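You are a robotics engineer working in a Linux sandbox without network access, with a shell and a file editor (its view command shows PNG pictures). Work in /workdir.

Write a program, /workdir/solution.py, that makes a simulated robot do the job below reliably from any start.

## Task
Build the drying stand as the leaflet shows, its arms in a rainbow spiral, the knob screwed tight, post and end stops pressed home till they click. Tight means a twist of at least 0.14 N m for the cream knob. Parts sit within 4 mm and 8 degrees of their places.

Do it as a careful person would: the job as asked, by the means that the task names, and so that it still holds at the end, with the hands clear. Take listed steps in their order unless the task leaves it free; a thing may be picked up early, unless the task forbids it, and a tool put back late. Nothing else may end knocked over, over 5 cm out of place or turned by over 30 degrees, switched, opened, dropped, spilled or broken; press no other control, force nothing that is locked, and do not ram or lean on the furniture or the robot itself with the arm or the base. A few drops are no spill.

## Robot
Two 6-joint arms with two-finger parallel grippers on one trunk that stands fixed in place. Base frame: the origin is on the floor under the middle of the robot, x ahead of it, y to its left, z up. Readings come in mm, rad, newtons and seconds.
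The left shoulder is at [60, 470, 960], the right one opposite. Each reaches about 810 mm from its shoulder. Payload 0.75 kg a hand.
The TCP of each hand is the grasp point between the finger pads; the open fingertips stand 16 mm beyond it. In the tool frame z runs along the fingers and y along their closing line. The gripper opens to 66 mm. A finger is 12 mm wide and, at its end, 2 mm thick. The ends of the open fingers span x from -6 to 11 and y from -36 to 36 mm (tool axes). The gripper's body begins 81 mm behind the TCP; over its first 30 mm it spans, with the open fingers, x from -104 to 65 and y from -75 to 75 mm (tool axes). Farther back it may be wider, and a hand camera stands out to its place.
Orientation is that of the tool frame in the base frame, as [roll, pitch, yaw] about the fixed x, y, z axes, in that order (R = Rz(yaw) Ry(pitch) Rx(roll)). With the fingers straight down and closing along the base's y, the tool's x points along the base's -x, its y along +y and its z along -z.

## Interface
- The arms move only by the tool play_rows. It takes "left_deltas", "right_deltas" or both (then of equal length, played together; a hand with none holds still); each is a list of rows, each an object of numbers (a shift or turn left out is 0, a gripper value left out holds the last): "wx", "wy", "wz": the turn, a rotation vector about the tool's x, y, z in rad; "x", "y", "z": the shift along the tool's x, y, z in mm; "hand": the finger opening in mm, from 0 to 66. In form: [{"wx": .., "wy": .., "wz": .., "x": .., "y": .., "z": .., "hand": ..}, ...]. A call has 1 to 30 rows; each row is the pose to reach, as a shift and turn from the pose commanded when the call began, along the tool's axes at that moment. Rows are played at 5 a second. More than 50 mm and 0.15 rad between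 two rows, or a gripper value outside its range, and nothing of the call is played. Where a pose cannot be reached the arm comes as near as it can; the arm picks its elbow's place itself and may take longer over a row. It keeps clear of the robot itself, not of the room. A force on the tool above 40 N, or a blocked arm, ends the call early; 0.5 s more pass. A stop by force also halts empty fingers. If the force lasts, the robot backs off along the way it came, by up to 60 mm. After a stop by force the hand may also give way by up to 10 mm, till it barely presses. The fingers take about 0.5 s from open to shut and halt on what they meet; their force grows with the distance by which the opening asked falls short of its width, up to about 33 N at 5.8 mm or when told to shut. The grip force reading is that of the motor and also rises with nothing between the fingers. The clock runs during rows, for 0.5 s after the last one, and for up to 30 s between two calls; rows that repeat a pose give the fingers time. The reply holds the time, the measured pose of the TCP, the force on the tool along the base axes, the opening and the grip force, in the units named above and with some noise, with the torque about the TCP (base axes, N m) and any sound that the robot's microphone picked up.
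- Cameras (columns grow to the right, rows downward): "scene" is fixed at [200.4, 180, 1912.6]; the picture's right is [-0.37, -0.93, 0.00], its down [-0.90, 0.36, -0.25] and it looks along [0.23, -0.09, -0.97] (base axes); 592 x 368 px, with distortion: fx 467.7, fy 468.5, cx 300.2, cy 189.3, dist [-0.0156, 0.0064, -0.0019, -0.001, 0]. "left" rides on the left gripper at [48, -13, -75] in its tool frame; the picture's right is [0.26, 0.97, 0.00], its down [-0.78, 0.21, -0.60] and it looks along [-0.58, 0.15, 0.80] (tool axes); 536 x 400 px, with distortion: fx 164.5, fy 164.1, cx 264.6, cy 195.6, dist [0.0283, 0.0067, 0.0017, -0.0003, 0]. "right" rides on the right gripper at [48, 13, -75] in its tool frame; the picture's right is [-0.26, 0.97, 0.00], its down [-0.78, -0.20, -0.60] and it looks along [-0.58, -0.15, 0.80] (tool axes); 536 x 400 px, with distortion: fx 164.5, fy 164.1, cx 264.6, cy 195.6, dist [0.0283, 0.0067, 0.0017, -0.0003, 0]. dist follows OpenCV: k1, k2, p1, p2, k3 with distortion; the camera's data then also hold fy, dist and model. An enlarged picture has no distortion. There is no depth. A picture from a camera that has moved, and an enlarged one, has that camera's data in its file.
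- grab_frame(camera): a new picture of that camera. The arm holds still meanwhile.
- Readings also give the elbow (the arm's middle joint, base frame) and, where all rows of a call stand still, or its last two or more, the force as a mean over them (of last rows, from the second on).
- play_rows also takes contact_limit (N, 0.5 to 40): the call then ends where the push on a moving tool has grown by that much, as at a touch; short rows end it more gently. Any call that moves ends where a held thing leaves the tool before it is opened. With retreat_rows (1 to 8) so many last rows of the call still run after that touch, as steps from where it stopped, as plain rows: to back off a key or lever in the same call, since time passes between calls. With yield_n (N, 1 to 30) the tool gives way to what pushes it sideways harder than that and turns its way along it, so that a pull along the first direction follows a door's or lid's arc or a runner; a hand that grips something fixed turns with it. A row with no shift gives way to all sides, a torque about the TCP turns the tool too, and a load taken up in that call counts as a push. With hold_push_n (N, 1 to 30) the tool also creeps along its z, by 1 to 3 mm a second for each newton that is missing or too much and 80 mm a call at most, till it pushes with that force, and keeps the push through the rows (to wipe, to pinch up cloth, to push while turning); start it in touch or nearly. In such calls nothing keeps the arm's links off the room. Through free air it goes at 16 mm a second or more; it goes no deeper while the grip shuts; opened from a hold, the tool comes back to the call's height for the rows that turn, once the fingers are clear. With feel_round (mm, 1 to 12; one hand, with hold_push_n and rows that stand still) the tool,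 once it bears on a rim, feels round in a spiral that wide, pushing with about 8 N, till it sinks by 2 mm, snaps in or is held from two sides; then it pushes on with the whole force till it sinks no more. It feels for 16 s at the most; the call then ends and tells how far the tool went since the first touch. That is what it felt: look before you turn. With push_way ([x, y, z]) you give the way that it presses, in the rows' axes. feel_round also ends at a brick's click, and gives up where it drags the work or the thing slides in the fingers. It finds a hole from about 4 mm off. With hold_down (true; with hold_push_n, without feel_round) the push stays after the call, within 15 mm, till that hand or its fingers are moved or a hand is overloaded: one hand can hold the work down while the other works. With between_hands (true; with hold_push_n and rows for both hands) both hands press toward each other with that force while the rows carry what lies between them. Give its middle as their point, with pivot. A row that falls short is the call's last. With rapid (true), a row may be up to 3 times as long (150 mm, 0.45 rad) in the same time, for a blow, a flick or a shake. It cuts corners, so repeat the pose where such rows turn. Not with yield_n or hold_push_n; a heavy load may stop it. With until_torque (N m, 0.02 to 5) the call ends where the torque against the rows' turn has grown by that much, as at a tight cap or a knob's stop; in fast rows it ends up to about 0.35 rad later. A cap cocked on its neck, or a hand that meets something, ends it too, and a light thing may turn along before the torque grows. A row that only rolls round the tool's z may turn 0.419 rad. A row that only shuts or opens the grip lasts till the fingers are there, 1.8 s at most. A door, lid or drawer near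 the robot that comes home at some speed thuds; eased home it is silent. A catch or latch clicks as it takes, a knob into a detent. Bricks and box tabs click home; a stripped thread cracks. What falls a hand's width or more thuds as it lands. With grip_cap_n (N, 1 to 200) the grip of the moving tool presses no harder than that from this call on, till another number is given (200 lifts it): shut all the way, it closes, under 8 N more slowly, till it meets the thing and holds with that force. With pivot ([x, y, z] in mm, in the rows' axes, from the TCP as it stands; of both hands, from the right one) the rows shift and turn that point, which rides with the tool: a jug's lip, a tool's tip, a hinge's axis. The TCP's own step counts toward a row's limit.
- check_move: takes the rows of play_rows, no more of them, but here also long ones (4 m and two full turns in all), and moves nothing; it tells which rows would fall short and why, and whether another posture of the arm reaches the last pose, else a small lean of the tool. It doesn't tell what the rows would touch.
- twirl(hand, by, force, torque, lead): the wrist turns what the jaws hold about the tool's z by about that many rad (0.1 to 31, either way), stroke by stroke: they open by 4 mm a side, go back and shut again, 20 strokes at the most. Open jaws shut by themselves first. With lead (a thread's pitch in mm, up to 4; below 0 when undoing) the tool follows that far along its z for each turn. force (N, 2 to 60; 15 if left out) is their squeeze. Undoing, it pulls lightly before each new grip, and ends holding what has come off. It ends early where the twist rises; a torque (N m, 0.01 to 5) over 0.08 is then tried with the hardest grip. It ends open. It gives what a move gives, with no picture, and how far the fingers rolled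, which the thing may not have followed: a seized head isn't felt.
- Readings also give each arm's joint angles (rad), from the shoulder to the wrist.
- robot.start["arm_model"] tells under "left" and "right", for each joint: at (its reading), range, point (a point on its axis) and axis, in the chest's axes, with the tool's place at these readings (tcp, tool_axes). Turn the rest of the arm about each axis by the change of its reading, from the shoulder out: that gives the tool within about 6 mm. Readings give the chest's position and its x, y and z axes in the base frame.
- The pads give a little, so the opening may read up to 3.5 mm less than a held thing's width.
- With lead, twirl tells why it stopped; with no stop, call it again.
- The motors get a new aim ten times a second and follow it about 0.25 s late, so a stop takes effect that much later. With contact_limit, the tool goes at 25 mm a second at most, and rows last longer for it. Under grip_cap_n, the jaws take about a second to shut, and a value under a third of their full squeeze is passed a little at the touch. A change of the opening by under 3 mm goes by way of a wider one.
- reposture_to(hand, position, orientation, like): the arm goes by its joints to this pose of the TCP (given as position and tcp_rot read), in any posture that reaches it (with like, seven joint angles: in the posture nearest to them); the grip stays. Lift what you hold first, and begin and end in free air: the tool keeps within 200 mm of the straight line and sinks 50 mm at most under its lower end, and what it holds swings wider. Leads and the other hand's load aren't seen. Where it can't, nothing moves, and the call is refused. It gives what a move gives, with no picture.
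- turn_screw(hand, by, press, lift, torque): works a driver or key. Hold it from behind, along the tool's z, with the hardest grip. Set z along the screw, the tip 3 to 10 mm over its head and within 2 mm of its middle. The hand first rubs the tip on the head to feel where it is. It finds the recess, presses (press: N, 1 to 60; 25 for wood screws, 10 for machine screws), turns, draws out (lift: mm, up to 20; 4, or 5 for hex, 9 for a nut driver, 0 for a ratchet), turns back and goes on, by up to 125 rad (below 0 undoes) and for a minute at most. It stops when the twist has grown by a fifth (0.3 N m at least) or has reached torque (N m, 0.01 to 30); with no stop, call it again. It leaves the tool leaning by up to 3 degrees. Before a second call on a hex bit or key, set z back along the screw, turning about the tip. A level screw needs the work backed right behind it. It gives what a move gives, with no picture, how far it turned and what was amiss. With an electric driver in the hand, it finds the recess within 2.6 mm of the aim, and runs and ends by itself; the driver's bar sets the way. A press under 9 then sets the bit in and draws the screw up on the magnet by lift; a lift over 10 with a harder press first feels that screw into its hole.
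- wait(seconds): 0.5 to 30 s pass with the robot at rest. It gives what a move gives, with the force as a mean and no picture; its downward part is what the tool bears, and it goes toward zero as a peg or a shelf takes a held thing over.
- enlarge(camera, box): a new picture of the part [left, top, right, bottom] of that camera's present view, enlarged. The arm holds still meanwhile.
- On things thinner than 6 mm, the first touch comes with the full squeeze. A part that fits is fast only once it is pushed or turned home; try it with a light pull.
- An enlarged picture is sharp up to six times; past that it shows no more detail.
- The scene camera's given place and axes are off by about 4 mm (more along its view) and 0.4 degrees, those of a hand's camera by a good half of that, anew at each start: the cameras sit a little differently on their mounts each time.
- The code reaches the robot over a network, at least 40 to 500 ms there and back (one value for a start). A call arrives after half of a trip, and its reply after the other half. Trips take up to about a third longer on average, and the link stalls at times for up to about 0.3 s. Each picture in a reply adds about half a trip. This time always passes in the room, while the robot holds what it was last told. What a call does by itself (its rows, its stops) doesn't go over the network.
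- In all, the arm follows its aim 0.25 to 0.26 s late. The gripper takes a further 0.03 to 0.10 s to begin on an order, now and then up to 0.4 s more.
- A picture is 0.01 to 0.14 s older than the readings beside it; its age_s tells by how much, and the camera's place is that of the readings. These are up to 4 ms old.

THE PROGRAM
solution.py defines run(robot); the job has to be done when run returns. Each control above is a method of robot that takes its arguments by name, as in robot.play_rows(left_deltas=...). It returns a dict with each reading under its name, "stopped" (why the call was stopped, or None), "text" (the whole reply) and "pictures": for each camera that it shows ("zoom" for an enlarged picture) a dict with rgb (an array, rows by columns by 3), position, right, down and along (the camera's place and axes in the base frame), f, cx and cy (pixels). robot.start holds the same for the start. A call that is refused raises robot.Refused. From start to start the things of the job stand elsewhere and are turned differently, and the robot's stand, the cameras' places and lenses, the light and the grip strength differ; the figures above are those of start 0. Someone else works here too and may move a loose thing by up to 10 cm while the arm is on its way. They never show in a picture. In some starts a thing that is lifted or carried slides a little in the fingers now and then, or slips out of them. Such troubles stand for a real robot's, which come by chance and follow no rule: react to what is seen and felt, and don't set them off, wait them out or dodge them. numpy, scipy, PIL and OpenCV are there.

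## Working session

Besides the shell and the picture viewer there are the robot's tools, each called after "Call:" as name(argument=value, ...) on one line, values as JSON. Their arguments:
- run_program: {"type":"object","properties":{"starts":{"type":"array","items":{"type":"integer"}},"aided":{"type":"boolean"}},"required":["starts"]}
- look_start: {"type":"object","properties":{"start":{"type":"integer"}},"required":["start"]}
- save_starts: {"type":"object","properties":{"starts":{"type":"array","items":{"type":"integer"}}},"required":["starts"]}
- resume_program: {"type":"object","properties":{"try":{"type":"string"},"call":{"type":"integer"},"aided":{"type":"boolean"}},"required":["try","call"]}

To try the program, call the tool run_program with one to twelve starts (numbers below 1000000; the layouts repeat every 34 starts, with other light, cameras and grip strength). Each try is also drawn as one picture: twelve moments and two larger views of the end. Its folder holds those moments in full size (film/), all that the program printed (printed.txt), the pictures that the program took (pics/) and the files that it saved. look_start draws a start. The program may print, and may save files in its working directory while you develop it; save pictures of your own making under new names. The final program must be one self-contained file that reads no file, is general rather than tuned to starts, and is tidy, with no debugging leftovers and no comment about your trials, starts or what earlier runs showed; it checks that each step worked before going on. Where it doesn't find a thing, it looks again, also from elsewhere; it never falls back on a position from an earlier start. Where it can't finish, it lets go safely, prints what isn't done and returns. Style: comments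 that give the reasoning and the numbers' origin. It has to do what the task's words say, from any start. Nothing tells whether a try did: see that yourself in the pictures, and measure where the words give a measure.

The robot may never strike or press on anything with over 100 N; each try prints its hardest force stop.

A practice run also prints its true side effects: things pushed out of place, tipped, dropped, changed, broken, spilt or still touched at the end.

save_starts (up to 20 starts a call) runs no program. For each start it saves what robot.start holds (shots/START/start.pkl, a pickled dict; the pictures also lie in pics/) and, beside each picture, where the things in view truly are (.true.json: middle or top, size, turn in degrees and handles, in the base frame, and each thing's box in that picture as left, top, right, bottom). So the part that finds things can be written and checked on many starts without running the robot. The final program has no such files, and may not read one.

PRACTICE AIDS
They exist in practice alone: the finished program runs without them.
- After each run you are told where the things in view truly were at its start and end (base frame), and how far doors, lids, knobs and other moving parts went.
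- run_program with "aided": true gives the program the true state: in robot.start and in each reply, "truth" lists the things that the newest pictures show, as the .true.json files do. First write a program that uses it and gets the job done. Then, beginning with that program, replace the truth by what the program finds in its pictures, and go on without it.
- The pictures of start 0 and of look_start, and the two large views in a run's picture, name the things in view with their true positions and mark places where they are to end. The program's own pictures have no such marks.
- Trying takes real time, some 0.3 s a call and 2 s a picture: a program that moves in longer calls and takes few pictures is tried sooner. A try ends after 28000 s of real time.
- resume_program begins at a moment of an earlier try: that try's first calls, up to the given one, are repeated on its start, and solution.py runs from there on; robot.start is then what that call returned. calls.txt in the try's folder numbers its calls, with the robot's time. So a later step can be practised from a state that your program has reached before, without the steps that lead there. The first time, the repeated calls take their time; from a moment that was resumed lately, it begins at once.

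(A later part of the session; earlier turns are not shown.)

```bash
cd /workdir; cat src/i_job.py
```

```text
from h_hand import *

# ----------------------------------------------------------------- the job
# Poses of the right hand from which its half of the table is seen from many sides:
# x, y, z in mm, and bearing, tilt and roll in degrees.
LOOKOUTS = [(380, -560, 940, 0, 15, 0), (520, -520, 900, 70, 15, -40), (560, -300, 910, 20, 20, -120),
            (420, -300, 880, -40, 20, -30), (400, -200, 1030, 30, 10, 0), (300, -240, 950, 70, 15, 70),
            (460, -130, 900, -10, 25, 70), (520, -80, 880, 50, 35, 0), (320, -40, 900, 100, 15, 20)]
SITE_DISTANCE = 410  # from the right shoulder: there the hand can come down on all six pegs
# The leaflet's order, and each part's height over the foot's underside.
OVERHANG = 200  # from the post: the stand's arms, and room for the hand beside them
SOCKET_DEPTH = 24.5
HOVER = 25  # mm over its entry from which a part is aimed
ARM_PLACES = [shift(z=103 + HUB_HEIGHT * k) @ turn(2, 60 * DEG * k) for k in range(6)]
PLACES = {"foot": FLAT, "post": shift(z=BOSS_HEIGHT - SOCKET_DEPTH), "dish": shift(z=BOSS_HEIGHT), "sleeve": shift(z=43),
          **dict(zip(HUES, ARM_PLACES)), "collar": shift(z=211), "knob": shift(z=220),
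          **{stop: arm @ shift(ARM_LENGTH, 0, PAD_HEIGHT) for stop, arm in zip(STOPS, ARM_PLACES)}}
# Where the next part first meets one that others are put on.
SPIKES = {"foot": shift(z=BOSS_HEIGHT), "post": shift(z=POST_LENGTH), "arm": shift(ARM_LENGTH, 0, PEG_TOP)}
ALIKE = {"foot": SIXTHS, "post": SIXTHS, "arm": [FLAT]}  # turns that make no difference; others are round


class Job:
    def __init__(self, robot):
        self.robot, self.world = robot, World()
        self.parts, self.site, self.kept_free = self.world.parts, None, []
        self.right, self.left = self.hands = [Hand(robot, side, self.world) for side in ("right", "left")]

    def survey(self):
        """Both hands sweep the table, the left in reverse order so that they don't meet."""
        shots = []
        for stations in zip(LOOKOUTS, LOOKOUTS[::-1]):
            goals = [hand.rest(hand.solve(hand.own(shift(*s[:3]) @ pointing(*np.multiply(s[3:], DEG)))))
                     for hand, s in zip(self.hands, stations)]
            if not shots:
                for hand, goal in zip(self.hands, goals):
                    hand.reposture(goal)
            count = max(len(between(hand.aim, goal, 0.8)) for hand, goal in zip(self.hands, goals))
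            reply = self.robot.play_rows(**{
                hand.side + "_deltas": hand.rows([*np.linspace(hand.aim, goal, count + 1)[1:], goal, goal], 0)
                for hand, goal in zip(self.hands, goals)})
            for hand, goal in zip(self.hands, goals):
                hand.played(reply, goal)
                # The half of the picture that the fingers leave free is also taken enlarged.
                pictures = [hand.snap(box) for box in (None, [28, 0, 284, 191], [252, 0, 508, 191])]
                shots.append((hand, pictures, inv(hand.as_read) @ camera_pose(pictures[0])))
        for hand in self.hands:
            # The tool's angles are read in steps of 0.1 degrees; a mean gives the camera's mount more finely.
            mounts = np.array([mount for owner, _, mount in shots if owner is hand])
            note("mount", untwist(inv(hand.mount) @ mounts).mean(0) * [1, 1, 1, 1e3, 1e3, 1e3], untwist(inv(hand.mount) @ mounts).std(0) * [1, 1, 1, 1e3, 1e3, 1e3])  # dev
            hand.mount = hand.mount @ twist(untwist(inv(hand.mount) @ mounts).mean(0))
        views = [View(picture, hand) for hand, pictures, _ in shots for picture in pictures]
        note.save("survey", views)  # dev
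        self.world.take_stock(self.hands, views)

    def lane(self):
        """The corners of a way for the foot to the bare table right of the mat, and the parts in that way."""
        foot, mat = self.parts["foot"], self.world.mat

        def on_mat(xs, ys):
            return carry(mat, np.reshape([(x, y, 0) for x in xs for y in ys], (-1, 3)))

        sites = on_mat(range(-100, 200, 20), range(-620, -540, 25)) if self.site is None else self.site[None, :3, 3]
        reach = np.linalg.norm(sites[:, :2] - SHOULDER["right"][:2], axis=1)
        sites, reach = sites[abs(reach - SITE_DISTANCE) < 55], reach[abs(reach - SITE_DISTANCE) < 55]
        here = carry(inv(mat), foot.pose[:3, 3])[0]
        firsts = np.r_[foot.pose[None, :3, 3], on_mat(range(-100, 101, 10), np.arange(-160, here[1], 40))]
        seconds = on_mat(range(-100, 101, 10), [-400]) if here[1] > -380 else foot.pose[None, :3, 3]
        things = [p for p in self.parts.values() if p is not foot and p.state == "loose"]

        def leg(a, b):
            """For each pair of ends: the length, and each thing's distance from the foot's rim."""
            a, b = a[:, None, None], b[None, :, None]
            points = (a + np.linspace(0, 1, 25)[:, None] * (b - a)) * [1, 1, 0] + [0, 0, MAT_TOP + 3]
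            gaps = [p.shape.distance(carry(inv(p.pose), points)).min(-1) - 70 for p in things]
            return np.linalg.norm(b - a, axis=-1)[..., 0], np.stack(gaps, -1)

        (one, gap1), (two, gap2), (three, gap3) = leg(foot.pose[None, :3, 3], firsts), leg(firsts, seconds), leg(seconds, sites)
        gaps = np.minimum(np.minimum(gap1[0, :, None], gap2)[:, :, None], gap3)
        crowding = sum(np.maximum(1 - p.shape.distance(carry(inv(p.pose), sites)) / OVERHANG, 0) for p in things)
        fixed = np.array([p.kind in ("cradle", "post") for p in things])
        trouble = np.where(gaps < np.where(fixed, 8, 12), np.where(fixed, 50, 1), np.maximum(25 - gaps, 0) / 40)
        costs = (trouble.sum(-1) + ((one[0, :, None] + two)[:, :, None] + three) / 500
                 + ((reach - SITE_DISTANCE) / 60) ** 2 / 2 + 2 * crowding)
        i, j, k = np.unravel_index(costs.argmin(), costs.shape)
        self.site = shift(*sites[k, :2], TABLE_TOP)
        return (np.array([foot.pose[:3, 3], firsts[i], seconds[j], sites[k]]),
                [p for p, gap, stays in zip(things, gaps[i, j, k], fixed) if gap < 12 and not stays])

    def base_of(self, part):
        """The part that this one is put on."""
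        if part.kind == "stop":
            return self.parts[list(HUES)[STOPS.index(part.name)]]
        return self.parts["foot" if part.kind == "post" else "post"]

    def seats(self, part):
        """The poses that the part may have in the stand, and the height from which it is aimed."""
        base = self.base_of(part)
        foot = base.pose @ inv(PLACES[base.name]) if base.state == "fitted" else self.site
        entry = (foot @ PLACES[base.name] @ SPIKES[base.kind])[2, 3]
        seat = foot @ PLACES[part.name]
        return seat @ np.array(ALIKE.get(part.kind, AROUND)), entry - seat[2, 3] + HOVER

    def free_spots(self, part):
        """Poses on the mat or right of it in which the part would lie as usual, with room for the fingers."""
        x, y = np.meshgrid(np.arange(-170, 300, 20), np.arange(-690, 200, 20))
        turns = AROUND[::2] if part.kind in ("arm", "post") else [FLAT]
        places = carry(self.world.mat, np.c_[x.ravel(), y.ravel(), 0 * x.ravel()])
        places = places[np.linalg.norm(places[:, :2] - SHOULDER["right"][:2], axis=1) < 720]
        spots = shift(*places[:, :2].T, self.world.floor(*places[:, :2].T))
        spots = (spots[:, None] @ turns @ RESTS[part.kind][0][0]).reshape(-1, 4, 4)
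        points = carry(spots, part.shape.edges[::len(part.shape.edges) // 40, :3])
        things = [*self.world.others(part), (SHAPES["behind"], self.world.mat), *self.kept_free]
        gap = np.min([shape.distance(carry(inv(pose), points)) for shape, pose in things], axis=(0, 2))
        inside, (x, y, _) = self.world.inside_mat(points[..., 0], points[..., 1]), carry(inv(self.world.mat), points).T
        on_table = (inside.max(1) < -8) & (y.max(0) < -430) & (y.min(0) > -715) & (x.min(0) > -165)
        keep = (gap > 14) & ((inside.min(1) > 3) | on_table)
        from_site = np.linalg.norm(points[keep, :, :2] - self.site[:2, 3], axis=2).mean(1)
        return spots[keep], np.maximum(1 - (gap[keep] - 14) / 25, 0) / 2 + np.maximum(1 - from_site / OVERHANG, 0) * 3

    def relay(self, part, goals, rise):
        """A hand and a spot to which it can bring the part, such that the right hand can go on from there."""
        spots, costs = self.free_spots(part)
        costs = costs + self.right.ease(part, spots, goals, rise)
        best = None
        for hand in self.hands:
            reach = np.linalg.norm(spots[:, :2, 3] - SHOULDER[hand.side][:2], axis=1)
            first = np.argsort(costs + (np.maximum(reach - 520, 0) / 80) ** 2)[:40]
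            turns = [FLAT] if part.kind in ("arm", "post") else AROUND[::2]
            tried, weights = (spots[first, None] @ turns).reshape(-1, 4, 4), np.repeat(costs[first], len(turns))
            for _ in range(5):
                plan = hand.plan(part, tried, LIFT, cost=weights, seating=False)
                if not plan or best and plan[0] > best[1][0]:
                    break
                if self.right.plan(part, goals, rise, start=plan[2]):
                    best = hand, plan, tried, weights
                    break
                weights[np.linalg.norm(tried[:, :3, 3] - plan[2][:3, 3], axis=1) < 10] = np.inf
        return best

    def fetch(self, part):
        """Get the part into the right hand, held so that it can be brought to its seat."""
        goals, rise = self.seats(part)
        if self.right.load is part and self.right.plan(part, goals, rise):
            return
        for _ in range(3):
            self.ready(part)
            plan = self.right.plan(part, goals, rise)
            relay = None if plan and plan[0] < 4 else self.relay(part, goals, rise)
            note("fetch", part.name, plan and plan[0], relay and (relay[0].side, round(relay[1][0], 1)))  # dev
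            if plan and (not relay or plan[0] < relay[1][0] + 2):
                self.call(self.right)
                return self.right.take(part, plan[1])
            if not relay:
                break
            self.shift_part(part, *relay)
        raise Trouble(f"the {part.name} is out of reach")

    def shift_part(self, part, hand, plan, spots, costs):
        self.call(hand)
        hand.take(part, plan[1])
        hand.put(spots, costs)

    def set_aside(self, part):
        relay = self.relay(part, *self.seats(part))
        if not relay:
            raise Trouble(f"no place is free for the {part.name}")
        self.shift_part(part, *relay)

    def clear_site(self):
        """Move the parts away that the growing stand would bar the hand from."""
        stand = []
        for part in map(self.parts.get, list(PLACES)[1:]):
            goals, rise = self.seats(part)
            if part.state == "loose" and np.linalg.norm(part.middle[:2] - self.site[:2, 3]) < OVERHANG + 60:
                plan = self.right.plan(part, goals, rise, more=stand)
                if not plan or plan[0] > 3:
                    self.set_aside(part)
            stand += [(part.shape, goals[0])] * (part.kind == "arm" or part.kind == "post")

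    def call(self, hand):
        """Let this hand have the table to itself."""
        for other in self.hands:
            if other is not hand and np.abs(other.q - other.solve(other.own(PARKED))).max() > 0.1:
                other.park()

    def slide_foot(self, corners):
        """One leg of the foot's way, as long as one grip allows; by the right hand if it can."""
        foot = self.parts["foot"]
        way = next((c - corners[0] for c in corners[1:] if np.hypot(*(c - corners[0])[:2]) > 25), corners[-1] - corners[0])
        length = np.hypot(*way[:2]) + 1e-6
        for limit, hand, share in itertools.product((2.5, 6), self.hands, (1, 0.7, 0.45, 0.25)):
            place = corners[0] + way * min(1, 300 / length) * share
            place[2] = self.world.floor(*place[:2])
            turns = np.arange(-60, 61, 15) * DEG
            goals = shift(*place) @ turn(2, heading(foot.pose) + turns)
            plan = hand.plan(foot, goals, 0, cost=(turns / (70 * DEG)) ** 2)
            if plan and plan[0] < limit:
                note("slide", hand.side, plan[0], corners[0], place)  # dev
                self.call(hand)
                hand.grab(foot, plan[1])
                hand.drag(plan[2])
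                hand.let_go("loose")
                foot.pose = shift(*foot.pose[:2, 3], self.world.floor(*foot.pose[:2, 3])) @ turn(2, heading(foot.pose))
                hand.look_at(foot, [], 4)
                return hand.read_socket(foot)
        raise Trouble("the foot is out of reach")

    def place_foot(self):
        """The foot is too heavy to carry and stands too far off to build on it, so it is slid."""
        foot = self.parts["foot"]
        for _ in range(20):
            self.ready(*(p for p in self.parts.values() if p.pose is not None or p is foot))
            corners, in_lane = self.lane()
            note("lane", corners[:, :2], [p.name for p in in_lane])  # dev
            lane = Shape().block(95, 50, corners[-1, :2])
            for a, b in itertools.pairwise(corners[:, :2]):
                lane.block(80, 50, a, b)
            self.kept_free = [(lane, shift(z=TABLE_TOP))]
            off = inv(self.site) @ foot.pose
            if in_lane:
                self.set_aside(in_lane[0])
            elif np.hypot(*off[:2, 3]) > 25:
                self.slide_foot(corners)
            else:
                self.site, foot.state = foot.pose, "fitted"
                self.kept_free = [(Shape().block(OVERHANG, 50), foot.pose)]
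                return self.clear_site()

        raise Trouble("the foot doesn't get to its place")

    def ready(self, *parts):
        """Empty both hands, and find these parts if they are lost."""
        for hand in self.hands:
            if hand.load:
                hand.put(*self.spots_for(hand, hand.load))
        for part in parts:
            if part.state == "lost":
                self.look_for(part)

    def spots_for(self, hand, part):
        spots, costs = self.free_spots(part)
        first = np.argsort(costs + np.linalg.norm(spots[:, :2, 3] - hand.tool()[:2, 3], axis=1) / 200)[:150]
        turns = [FLAT] if part.kind in ("arm", "post") else AROUND[::2]
        return (spots[first, None] @ turns).reshape(-1, 4, 4), np.repeat(costs[first], len(turns))

    def look_for(self, part):
        """Look for a part round where it was last seen, and then all over the table."""
        if part.pose is not None:
            place = np.r_[part.middle[:2], MAT_TOP]
            hand = self.left if place[1] > 60 else self.right
            self.call(hand)
            views, kinds = [], [part.kind]
            if part.kind == "post":  # it may have gone along with its cradle
                self.parts["cradle"].state, kinds = "lost", ["cradle", "post"]
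            for distance in (220, 330):
                views += hand.look_round(place, distance)
                note.save("search", views)  # dev
                self.world.search(views, kinds, [place[:2] - distance, place[:2] + distance])
                if part.state != "lost":
                    return
        raise Trouble(f"the {part.name} is nowhere to be seen")

    def persist(self, step, *arguments):
        """Try a step till it works; each try begins from what is then known."""
        for _ in range(6):
            try:
                return step(*arguments)
            except (Trouble, self.robot.Refused) as why:
                note("TROUBLE", why)  # dev
                last = why
                for hand in self.hands:
                    hand.back_off()
        raise Trouble(last)
```

```bash
cd /workdir; cat src/j_stand.py; cat dev/harness.py; cat dev/script.py; cat solution.py; cat src/devlog.py
```

```text
from i_job import *

# ------------------------------------------------------- building the stand
SPIKE_SHAPES = {"foot": SHAPES["socket"], "post": SHAPES["stud"], "arm": SHAPES["peg"]}
# How far off a part may be and still be led in by the chamfers (mm).
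CAPTURE = {"post": 1.5, "dish": 4, "sleeve": 4, "arm": 4, "collar": 1.5, "knob": 1.5, "stop": 1.3}
WRIST_END = 2.7  # rad either way, of the 3.05 that the last joint has
# A twist of 0.14 N m is asked for; the rest allows for the readings' noise. Much more would pull the
# post out of its catch. The fingers slip round the knob at 0.02 N m for each newton of their force.
TIGHT, LIGHT_GRIP, FIRM_GRIP = 0.18, 8, 22
# Tool poses in a stop's frame with one finger on the stop and one under its arm's pad. Pointing
# down by 25 degrees, the fingers press along the line between the two rims that they touch.
PITCHES = np.arange(10, 40, 5) * DEG
PINCHES = np.array([turn(2, bearing) @ shift(z=3) @ pointing(0, np.pi / 2 - pitch, roll) @ shift(z=-7)
                    for bearing in np.arange(0, 360, 15) * DEG for roll in (-np.pi / 2, np.pi / 2) for pitch in PITCHES])
PINCH_OPENING = 62


class Builder(Job):
    def __init__(self, robot):
        super().__init__(robot)
        self.post_out = False  # whether the post has come out of its catch
        self.running = []  # torques felt while the knob runs freely: the wrist's own friction

    def aim(self, part):
        """Bring the held part over its seat, looking at both. Returns the seat and the entry's height.

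        The readings are off by 2 mm up here, differently in each posture. So the spike is measured
        anew, in two pictures from the posture in which the part will be put on."""
        hand, base = self.right, self.base_of(part)
        goals, rise = self.seats(part)
        plan = hand.plan(part, goals, rise)
        if not plan:
            raise Trouble(f"the {part.name} can't be brought to its seat as it is held")
        seat, entry, spike = plan[2], rise - HOVER, base.pose @ SPIKES[base.kind]
        others, views, motion = self.world.others(base, around=spike[:3, 3]), [], FLAT
        if base.kind == "arm":  # it has some play round the post
            starts = base.pose @ turn(2, np.array([0, -3, 3, -6, 6, -9, 9]) * DEG) @ inv(base.pose)
        else:
            starts = spiral(7, 1)
        for q in self.lookouts(seat @ shift(z=entry) @ inv(hand.grip), spike):
            hand.travel(q)
            hand.check_hold()
            views.append(hand.picture(ball((motion @ spike)[:3, 3], 14 if views else 26)))
            views[-1].screens.append((part.shape, hand.grip))
            if len(views) == 1:
                motion, share, last = best_of(views, [(base.shape, base.pose)], starts, spike, [4, 4, 1, 0.003, 0.003, 0.03],
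                                              [3, 3, 0.5, 0, 0, 0.01], others)
            else:
                motion, share, last = best_of(views, [(SPIKE_SHAPES[base.kind], base.pose)], [motion], spike,
                                              [3, 3, 3, 1e-4, 1e-4, 0.02 if part.kind == "post" else 1e-4],
                                              [1, 1, 1, 0, 0, 0], others)
            off = (motion @ spike - spike)[:3, 3]
            note("  base", share, last, off, untwist(motion)[3:] / DEG)  # dev
            note.picture(views[-1], [(base.shape, motion @ base.pose)], "base")  # dev
            if last < SEEN - 0.05:
                raise Trouble(f"the seat of the {part.name} is not where it was")
        return shift(*off) @ seat, entry

    def lookouts(self, tool, spike):
        """Readings for two pictures of the spike, a little above this tool pose; the nearer comes last."""
        hand, chosen = self.right, []
        offsets = np.array([(aside * np.cos(a), aside * np.sin(a), up) for up in range(12, 70, 7) for aside in (0, 12, 25, 40, 55, 80)
                            for a in np.arange(0, 360, 30 if aside else 360) * DEG])
        costs = 1.5 * np.hypot(*offsets[:, :2].T) + offsets[:, 2]
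        rim = carry(spike @ AROUND[::3], [7, 0, 0])[:, 0]
        for _ in range(2):
            for offset in offsets[np.argsort(costs)]:
                pose = shift(*offset) @ tool
                q = hand.solve(pose)
                if (np.isfinite(q).all() and hand.sees(pose, rim)
                        and hand.room(q, hand.opening, self.world.others(), hand.outline())[0] > 3):
                    break
            else:
                raise Trouble("the seat can't be seen")
            note("  lookout", offset)  # dev
            chosen.insert(0, q)
            # The other picture is to be taken some 40 mm across the line of sight from this one.
            sight = (pose @ hand.lens() - spike)[:3, 3]
            across = np.linalg.norm(np.cross(offsets - offset, sight), axis=1) / np.linalg.norm(sight)
            costs = costs + 6 * np.maximum(40 - across, 0)
        return chosen

    def miss(self, seat):
        """How far the held part's origin is from the seat's."""
        return (self.right.tool() @ self.right.grip - seat)[:3, 3]

    def enter(self, part, seat, entry):
        """Thread the part in: down in small steps as long as it is in line, else back into line."""
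        hand, mouth = self.right, self.right.grip[:3, 3]
        slack = CAPTURE[part.kind] / 2
        if np.hypot(*self.miss(seat)[:2]) > 4:
            hand.glide(seat @ shift(z=entry + 14) @ inv(hand.grip))
        hand.glide(seat @ shift(z=entry + 3.5) @ inv(hand.grip), 5)
        for _ in range(30):
            miss = self.miss(seat @ shift(z=entry))
            note("   enter", miss, hand.overreach(mouth), hand.force)  # dev
            resting = hand.overreach(mouth)[2] < (-2 if part.kind == "knob" else -4)
            # The knob's thread begins 2.5 mm into its hole.
            if miss[2] < (-4.5 if part.kind == "stop" else -3.5) or part.kind == "knob" and resting and miss[2] < -1.2:
                return
            if hand.overreach(mouth)[2] < -4:
                break
            down = 2.5 if np.hypot(*miss[:2]) < slack or miss[2] < -1.5 else np.clip(miss[2] - 2, 0, 2)
            hand.nudge(-np.r_[np.clip(miss[:2], -3, 3), down], mouth)
        raise Trouble(f"the {part.name} doesn't go in")

    def lower(self, part, seat):
        """Slide the part down to its seat, going along with what guides it. Where it sticks, the
        hexagons may be out of line, and it is turned to and fro."""
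        hand, swings = self.right, [5 * DEG, -5 * DEG, 10 * DEG, -10 * DEG]
        swing = 0
        for way in (12, 14, 30, *[40] * 8):
            miss = self.miss(seat)
            goal = max(miss[2] - way, -3)
            hand.glide(shift(*miss[:2] / 2, goal) @ seat @ turn(2, swing) @ inv(hand.grip), 5, free=False, contact_limit=18)
            note("   lower", self.miss(seat), hand.overreach(hand.grip[:3, 3]), hand.force)  # dev
            if self.miss(seat)[2] < 3.5:
                return
            swing = 0
            if self.miss(seat)[2] > goal + 6:
                if not swings:
                    break
                swing = swings.pop(0)
        raise Trouble(f"the {part.name} sticks on its way down")

    def press_post(self):
        hand = self.right
        for force in (8, 12, 16, 20, 25):
            if "snap" not in hand.sounds:
                hand.push(force)
                note("   press", hand.tool()[:3, 3], hand.force)  # dev
        if "snap" not in hand.sounds:
            raise Trouble("the post doesn't click")

    def check_peg(self, stop, seat):
        """The arm gives way so easily that only a picture tells whether its peg is in the stop."""
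        hand, arm = self.right, self.base_of(stop)
        held = hand.tool() @ hand.grip
        view = hand.picture(ball(seat[:3, 3], 18))
        view.screens.append((stop.shape, hand.grip))
        pad = shift(*held[:3, 3]) @ turn(2, heading(arm.pose)) @ shift(-ARM_LENGTH, 0, -PAD_HEIGHT)
        motion, share, _ = best_of([view], [(SHAPES["peg"], pad)], shift(z=np.array([-4, -7, -9.5, -1.5])), shift(*held[:3, 3]),
                                   [0.5, 0.5, 2, 1e-3, 1e-3, 1e-3], [0.3, 0.3, 1, 0, 0, 0])
        gap = held[2, 3] - carry(motion, held[:3, 3])[0, 2]
        note("  gap", share, gap)  # dev
        note.picture(view, [(SHAPES["peg"], motion @ pad)], "gap")  # dev
        if share > SEEN and gap > PEG_TOP - PAD_HEIGHT - 2:
            raise Trouble(f"the {stop.name} sits on top of its peg")

    def mount(self, part):
        """Fetch a part and put it on the stand."""
        hand = self.right
        self.fetch(part)
        note.checkpoint(self, part.name + " held")  # dev
        seat, entry = self.aim(part)
        self.heed_post()
        try:
            self.enter(part, seat, entry)
            if part.kind == "stop":
                self.check_peg(part, seat)
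            elif part.kind != "knob":
                self.lower(part, seat)
            if part.kind == "post":
                self.press_post()
        except Trouble:
            if hand.load:
                hand.glide(shift(z=max(entry + 12 - self.miss(seat)[2], 0)) @ hand.tool(), 6, free=False)
            raise
        if part.kind == "knob":  # a first short stroke, so that the thread holds it
            part.pose, part.state, hand.load = hand.tool() @ hand.grip, "fitted", None
            hand.fingers(0, LIGHT_GRIP)
            hand.push(6)
            hand.roll(min(2.0, WRIST_END - hand.q[5]))
            return self.running.append(hand.moment[2])
        hand.play([hand.rest(hand.q)])
        hand.let_go("fitted")
        part.pose = seat @ shift(z=2 * (part.kind == "stop"))
        hand.look_at(part, [])
        note("  seated", untwist(inv(seat) @ part.pose) / [1, 1, 1, DEG, DEG, DEG])  # dev
        if part.kind != "stop":
            part.pose = goals_near(self.seats(part)[0], seat)

    def heed_post(self):
        """Whether the post is out of its catch, by the last sound since this was last asked."""
        if self.right.sounds:
            self.post_out = self.right.sounds[-1] == "pop"
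            self.right.sounds.clear()
        return self.post_out

    def regrip(self, wrist, force):
        """Let go of the knob, roll the wrist to this angle and take hold again, right on its axis."""
        hand, knob = self.right, self.parts["knob"]
        hand.play([np.r_[hand.rest(hand.q)[:5], hand.aim[5]]] * 3, WIDTHS["knob"] + 19, grip_cap_n=200)
        hand.roll(wrist - hand.q[5])
        view = hand.picture(ball(knob.middle, 30))
        motion, share, _ = best_of([view], [(knob.shape, knob.pose)], spiral(5, 3), shift(*knob.middle),
                                   [2, 2, 2, 0.003, 0.003, 0.01], [1.5, 1.5, 1, 0.001, 0.001, 0])
        note.picture(view, [(knob.shape, motion @ knob.pose)], "knob")  # dev
        if share < SEEN:
            knob.state = "lost"
            raise Trouble("the knob is not on the post")
        knob.pose = shift(*(motion @ knob.pose - knob.pose)[:3, 3]) @ knob.pose
        note("  knob", share, (knob.pose - self.site @ PLACES["knob"])[:3, 3])  # dev
        tips = np.array([0.0, 0.0, 16.0])  # 9 mm over its underside, so that they stay off the collar
        hand.settle(shift(*(carry(knob.pose, 9 * UP) - carry(hand.tool(), tips))[0]) @ hand.tool(), tips, 0.7)
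        hand.fingers(0, force)

    def seat_post(self):
        """Press the post back into its catch. A tight knob keeps it from going down that far."""
        hand = self.right
        self.regrip(1.5, 200)
        for step in range(9):
            hand.push(16 + step)
            note("   reseat", hand.force, hand.sounds)  # dev
            if not self.heed_post():
                return
            hand.roll(-0.4)

    def tighten(self):
        """Turn on in steps of some 0.03 N m. Returns whether the knob got tight."""
        hand, twists = self.right, []
        hand.fingers(0, FIRM_GRIP)
        hand.push(10)
        while hand.q[5] < WRIST_END + 0.15 and len(twists) < 40 and not self.heed_post():
            hand.roll(0.05)
            twists.append(hand.moment[2] - np.median(self.running))
            if twists[-1] > TIGHT / 2:  # one reading is good to 0.03 N m only
                hand.read(self.robot.wait(seconds=0.5))
                twists.append(hand.moment[2] - np.median(self.running))
            note("   tighten", hand.q[5], np.array(twists[-2:]) * 100, hand.force)  # dev
            if len(twists) >= 4 and np.mean(twists[-4:]) > TIGHT:
                hand.play([hand.aim - [0, 0, 0, 0, 0, 0.012]] * 2)  # unwind the wrist
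                return True
            if len(twists) >= 12 and np.mean(twists[-4:]) < 0.04:
                break
        return False

    def screw(self):
        """Run the knob down with a light grip, stroke by stroke, and tighten it where it stalls. The
        fingers may slip only briefly: rubbing round a fast knob, they walk the stand over the table."""
        hand, knob, height = self.right, self.parts["knob"], np.inf
        for _ in range(16):
            if self.heed_post():
                self.seat_post()
            self.regrip(-WRIST_END, LIGHT_GRIP)
            stalled, height = knob.pose[2, 3] > height - 0.4, knob.pose[2, 3]  # a stroke brings 1.07 mm
            hand.push(7)
            if not stalled and not hand.roll(WRIST_END - hand.q[5], until_torque=0.08):
                note("  stroke", hand.moment[2], hand.force, hand.opening, hand.sounds)  # dev
                self.running.append(hand.moment[2])
            elif hand.q[5] < WRIST_END - 0.5:
                if self.tighten():
                    hand.fingers(WIDTHS["knob"] + 19)
                    if not self.heed_post():
                        return hand.glide(hand.tool() @ shift(z=-40), 8)
                height = np.inf
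        raise Trouble("the knob doesn't get tight")

    def find_stand(self):
        """See where the stand is now, and how it is turned."""
        hand, foot = self.right, self.parts["foot"]
        fitted = [p for p in self.parts.values() if p.state == "fitted"]
        top = np.r_[self.site[:2, 3], max(p.pose[2, 3] for p in fitted) - 40 * (len(fitted) > 4)]
        views = hand.look_round(top, 230, 2)
        foot.state = "lost"
        self.world.search(views, ["foot"], [top[:2] - 200, top[:2] + 200], 0.45)
        foot.state = "fitted"
        keyed = [(p.shape, p.pose) for p in fitted if p.kind == "arm"] or [(fitted[-1].shape, fitted[-1].pose)]
        turns = turn(2, np.array(sorted(range(-28, 29, 4), key=abs)) * DEG)
        motion, share, _ = best_of(views, keyed, shift(*foot.pose[:2, 3]) @ turns @ shift(*-self.site[:2, 3]), self.site,
                                   [3, 3, 0.01, 1e-4, 1e-4, 0.05], [2, 2, 0, 0, 0, 0.02])
        foot.pose = self.site
        note("stand", share, (motion @ self.site - self.site)[:3, 3], heading(motion) / DEG)  # dev
        for view in views: note.picture(view, [(s, motion @ p) for s, p in keyed], "stand")  # dev
        if share < SEEN - 0.05:
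            raise Trouble("the stand is not to be seen")
        for part in fitted:
            part.pose = motion @ part.pose
        self.site = foot.pose

    def pinch(self, stop):
        """Press a stop home between finger and thumb. Pressed from above alone, its arm would
        lever the post out of its catch."""
        hand, things = self.right, self.world.others(stop, self.base_of(stop))
        upright = shift(*stop.pose[:3, 3])
        q = hand.solve(np.stack([upright @ PINCHES @ shift(z=-STAND_OFF), upright @ PINCHES], 1))
        costs = hand.strain(q).max(1) + np.resize(((PITCHES - 22 * DEG) / (15 * DEG)) ** 2, len(q))
        costs = costs + 0.2 * np.abs(q[:, 0] - hand.q).sum(1)
        arm = self.base_of(stop)
        bar = (Shape().block(4.1, 12.1, b=(ARM_LENGTH - 18, 0)), arm.pose)
        for k in np.nonzero(np.isfinite(costs))[0]:
            costs[k] += max(20 - hand.room(np.linspace(*q[k], 4), PINCH_OPENING, [*things, bar]).min(), 0) ** 2 / 40
        k = np.nan_to_num(costs, nan=np.inf).argmin()
        note("pinch", stop.name, costs[k], k // 12 * 15, k % 12, q[k, 1] / DEG)  # dev
        if not costs[k] < 12:
            raise Trouble(f"the fingers can't get round the {stop.name}")
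        stop.pose = upright
        hand.close_in(stop, PINCHES[k], PINCH_OPENING, 1.2)
        self.heed_post()
        for force in (10, 20):
            if "snap" not in hand.sounds:
                hand.fingers(0, force)
                note("  pinched", hand.opening, hand.force, hand.sounds)  # dev
        clicked = "snap" in hand.sounds
        hand.sounds = [sound for sound in hand.sounds if sound == "pop"]
        hand.fingers(PINCH_OPENING)
        hand.glide(hand.tool() @ shift(z=-STAND_OFF), 8)
        if not clicked:
            raise Trouble(f"the {stop.name} doesn't click")


def goals_near(goals, pose):
    return min(goals, key=lambda goal: np.abs(goal - pose)[:3, :3].sum())
import os,sys,pickle,glob,time,traceback,re
os.environ.setdefault('OMP_NUM_THREADS','1')
import devlog
from devlog import note
from j_stand import *
from tools import draw
class Spy:
    def __init__(s,r): s.r=r; s.start=r.start; s.Refused=r.Refused; s.last=r.start; s.truth=None; s.full=False
    def __getattr__(s,n):
        f=getattr(s.r,n)
        def g(**k):
            devlog.CALLS[0]+=1
            if time.time()-T0[0]>LIMIT[0]: raise KeyboardInterrupt('dev time limit')
            try: rep=f(**k)
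            except s.r.Refused as e: note('REFUSED',n,e); raise
            if 'clock' in rep: s.last=rep
            if rep.get('truth'): s.truth=rep['truth']
            t=rep.get('text','')
            extra=[l for l in t.split('\n') if re.search('sound|heard|click|thud|crack|microphone',l,re.I)]
            if s.full: note('TEXT',t)
            elif rep.get('stopped') or extra: note('REPLY',(rep.get('stopped') or '').split(';')[0],*extra)
            return rep
        return g
def attach(job,r):
    job.robot=r
    for h in job.hands: h.robot=r
def checkpoint(job,label):
    r=job.robot; rep=r.wait(seconds=.5); attach(job,None)
    key=np.r_[rep['clock'],rep['right_position'],rep['left_position']]
    name=f"/workdir/dev/ck/{os.path.basename(os.getcwd())}_{devlog.CALLS[0]}"
    np.save(name+'.npy',key); pickle.dump((job,devlog.CALLS[0]),open(name+'.pkl','wb')); attach(job,r)
    note('CHECKPOINT',label,'clock',rep['clock'],'real',round(time.time()-T0[0]))
T0=[0]; LIMIT=[3000]
def picture(view,items,label):
    os.makedirs('ov',exist_ok=True)
    cv2.imwrite(f'ov/{devlog.CALLS[0]:04d}.jpg',draw(view,items,mask=False,text=f'{devlog.CALLS[0]} {label}'),[cv2.IMWRITE_JPEG_QUALITY,92])
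    pickle.dump((view.arm.side,view.arm.errors,view.arm.mount,{k:v for k,v in view.__dict__.items() if k in('size','focal','centre','distortion','q')},view.arm.opening,cv2.imencode('.png',view.rgb)[1],[([k for k,v in SHAPES.items() if v is s][0],p) for s,p in items]),open(f'ov/{devlog.CALLS[0]:04d}.pkl','wb'))
def save(label,views):
    pickle.dump([(v.arm.side,v.arm.errors,v.arm.mount,{k:x for k,x in v.__dict__.items() if k in('size','focal','centre','distortion','q')},v.arm.opening,cv2.imencode('.png',v.rgb)[1],[]) for v in views],open(f'{label}_{devlog.CALLS[0]}.pkl','wb'))
def run(robot):
    T0[0]=time.time(); devlog.OUT[0]=open('log.txt','w'); devlog.CALLS[0]=0
    note.picture,note.save,note.checkpoint=picture,save,checkpoint
    r=Spy(robot)
    try:
        if robot.start['clock']>0:
            s=robot.start; key=np.r_[s['clock'],s['right_position'],s['left_position']]
            f=min(glob.glob('/workdir/dev/ck/*.npy'),key=lambda f:np.abs(np.load(f)-key).sum())
            job,devlog.CALLS[0]=pickle.load(open(f[:-3]+'pkl','rb')); attach(job,r); job.__class__=Builder
            for h in job.hands: h.__dict__.setdefault('sounds',[])
            job.__dict__.setdefault('post_out',False); job.__dict__.setdefault('running',[.09,.09])
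            note('RESUMED',f,np.abs(np.load(f)-key).sum())
        else: job=Builder(r)
        import script; script.script(job)
    except BaseException as e:
        note(traceback.format_exc()); print('EXC',repr(e)[:200])
    note('END real',round(time.time()-T0[0]),'clock',r.last['clock'])
from kn import *
def script(job):
    LIMIT[0]=1100
    hand=job.right; P=job.parts
    job.screw()
    note.checkpoint(job,'screwed')
    job.find_stand()
    for s in STOPS:
        job.persist(job.mount,P[s])
    note.checkpoint(job,'all on')
    for s in STOPS:
        job.pinch(P[s])
import sys
sys.path[:0]=['/workdir/src','/workdir/dev']
from harness import run
import numpy as np,time,sys
OUT=[sys.stdout]; CALLS=[0]
def fmt(a):
    if isinstance(a,(float,np.floating)): return f'{a:.2f}'
    if isinstance(a,np.ndarray): return '['+' '.join(f'{v:.1f}' for v in a.ravel())+']'
    return str(a)
def note(*a):
    print(f'{CALLS[0]:4d}',*map(fmt,a),file=OUT[0],flush=True)
note.picture=lambda *a:None
note.save=lambda *a:None
note.checkpoint=lambda *a:None
```

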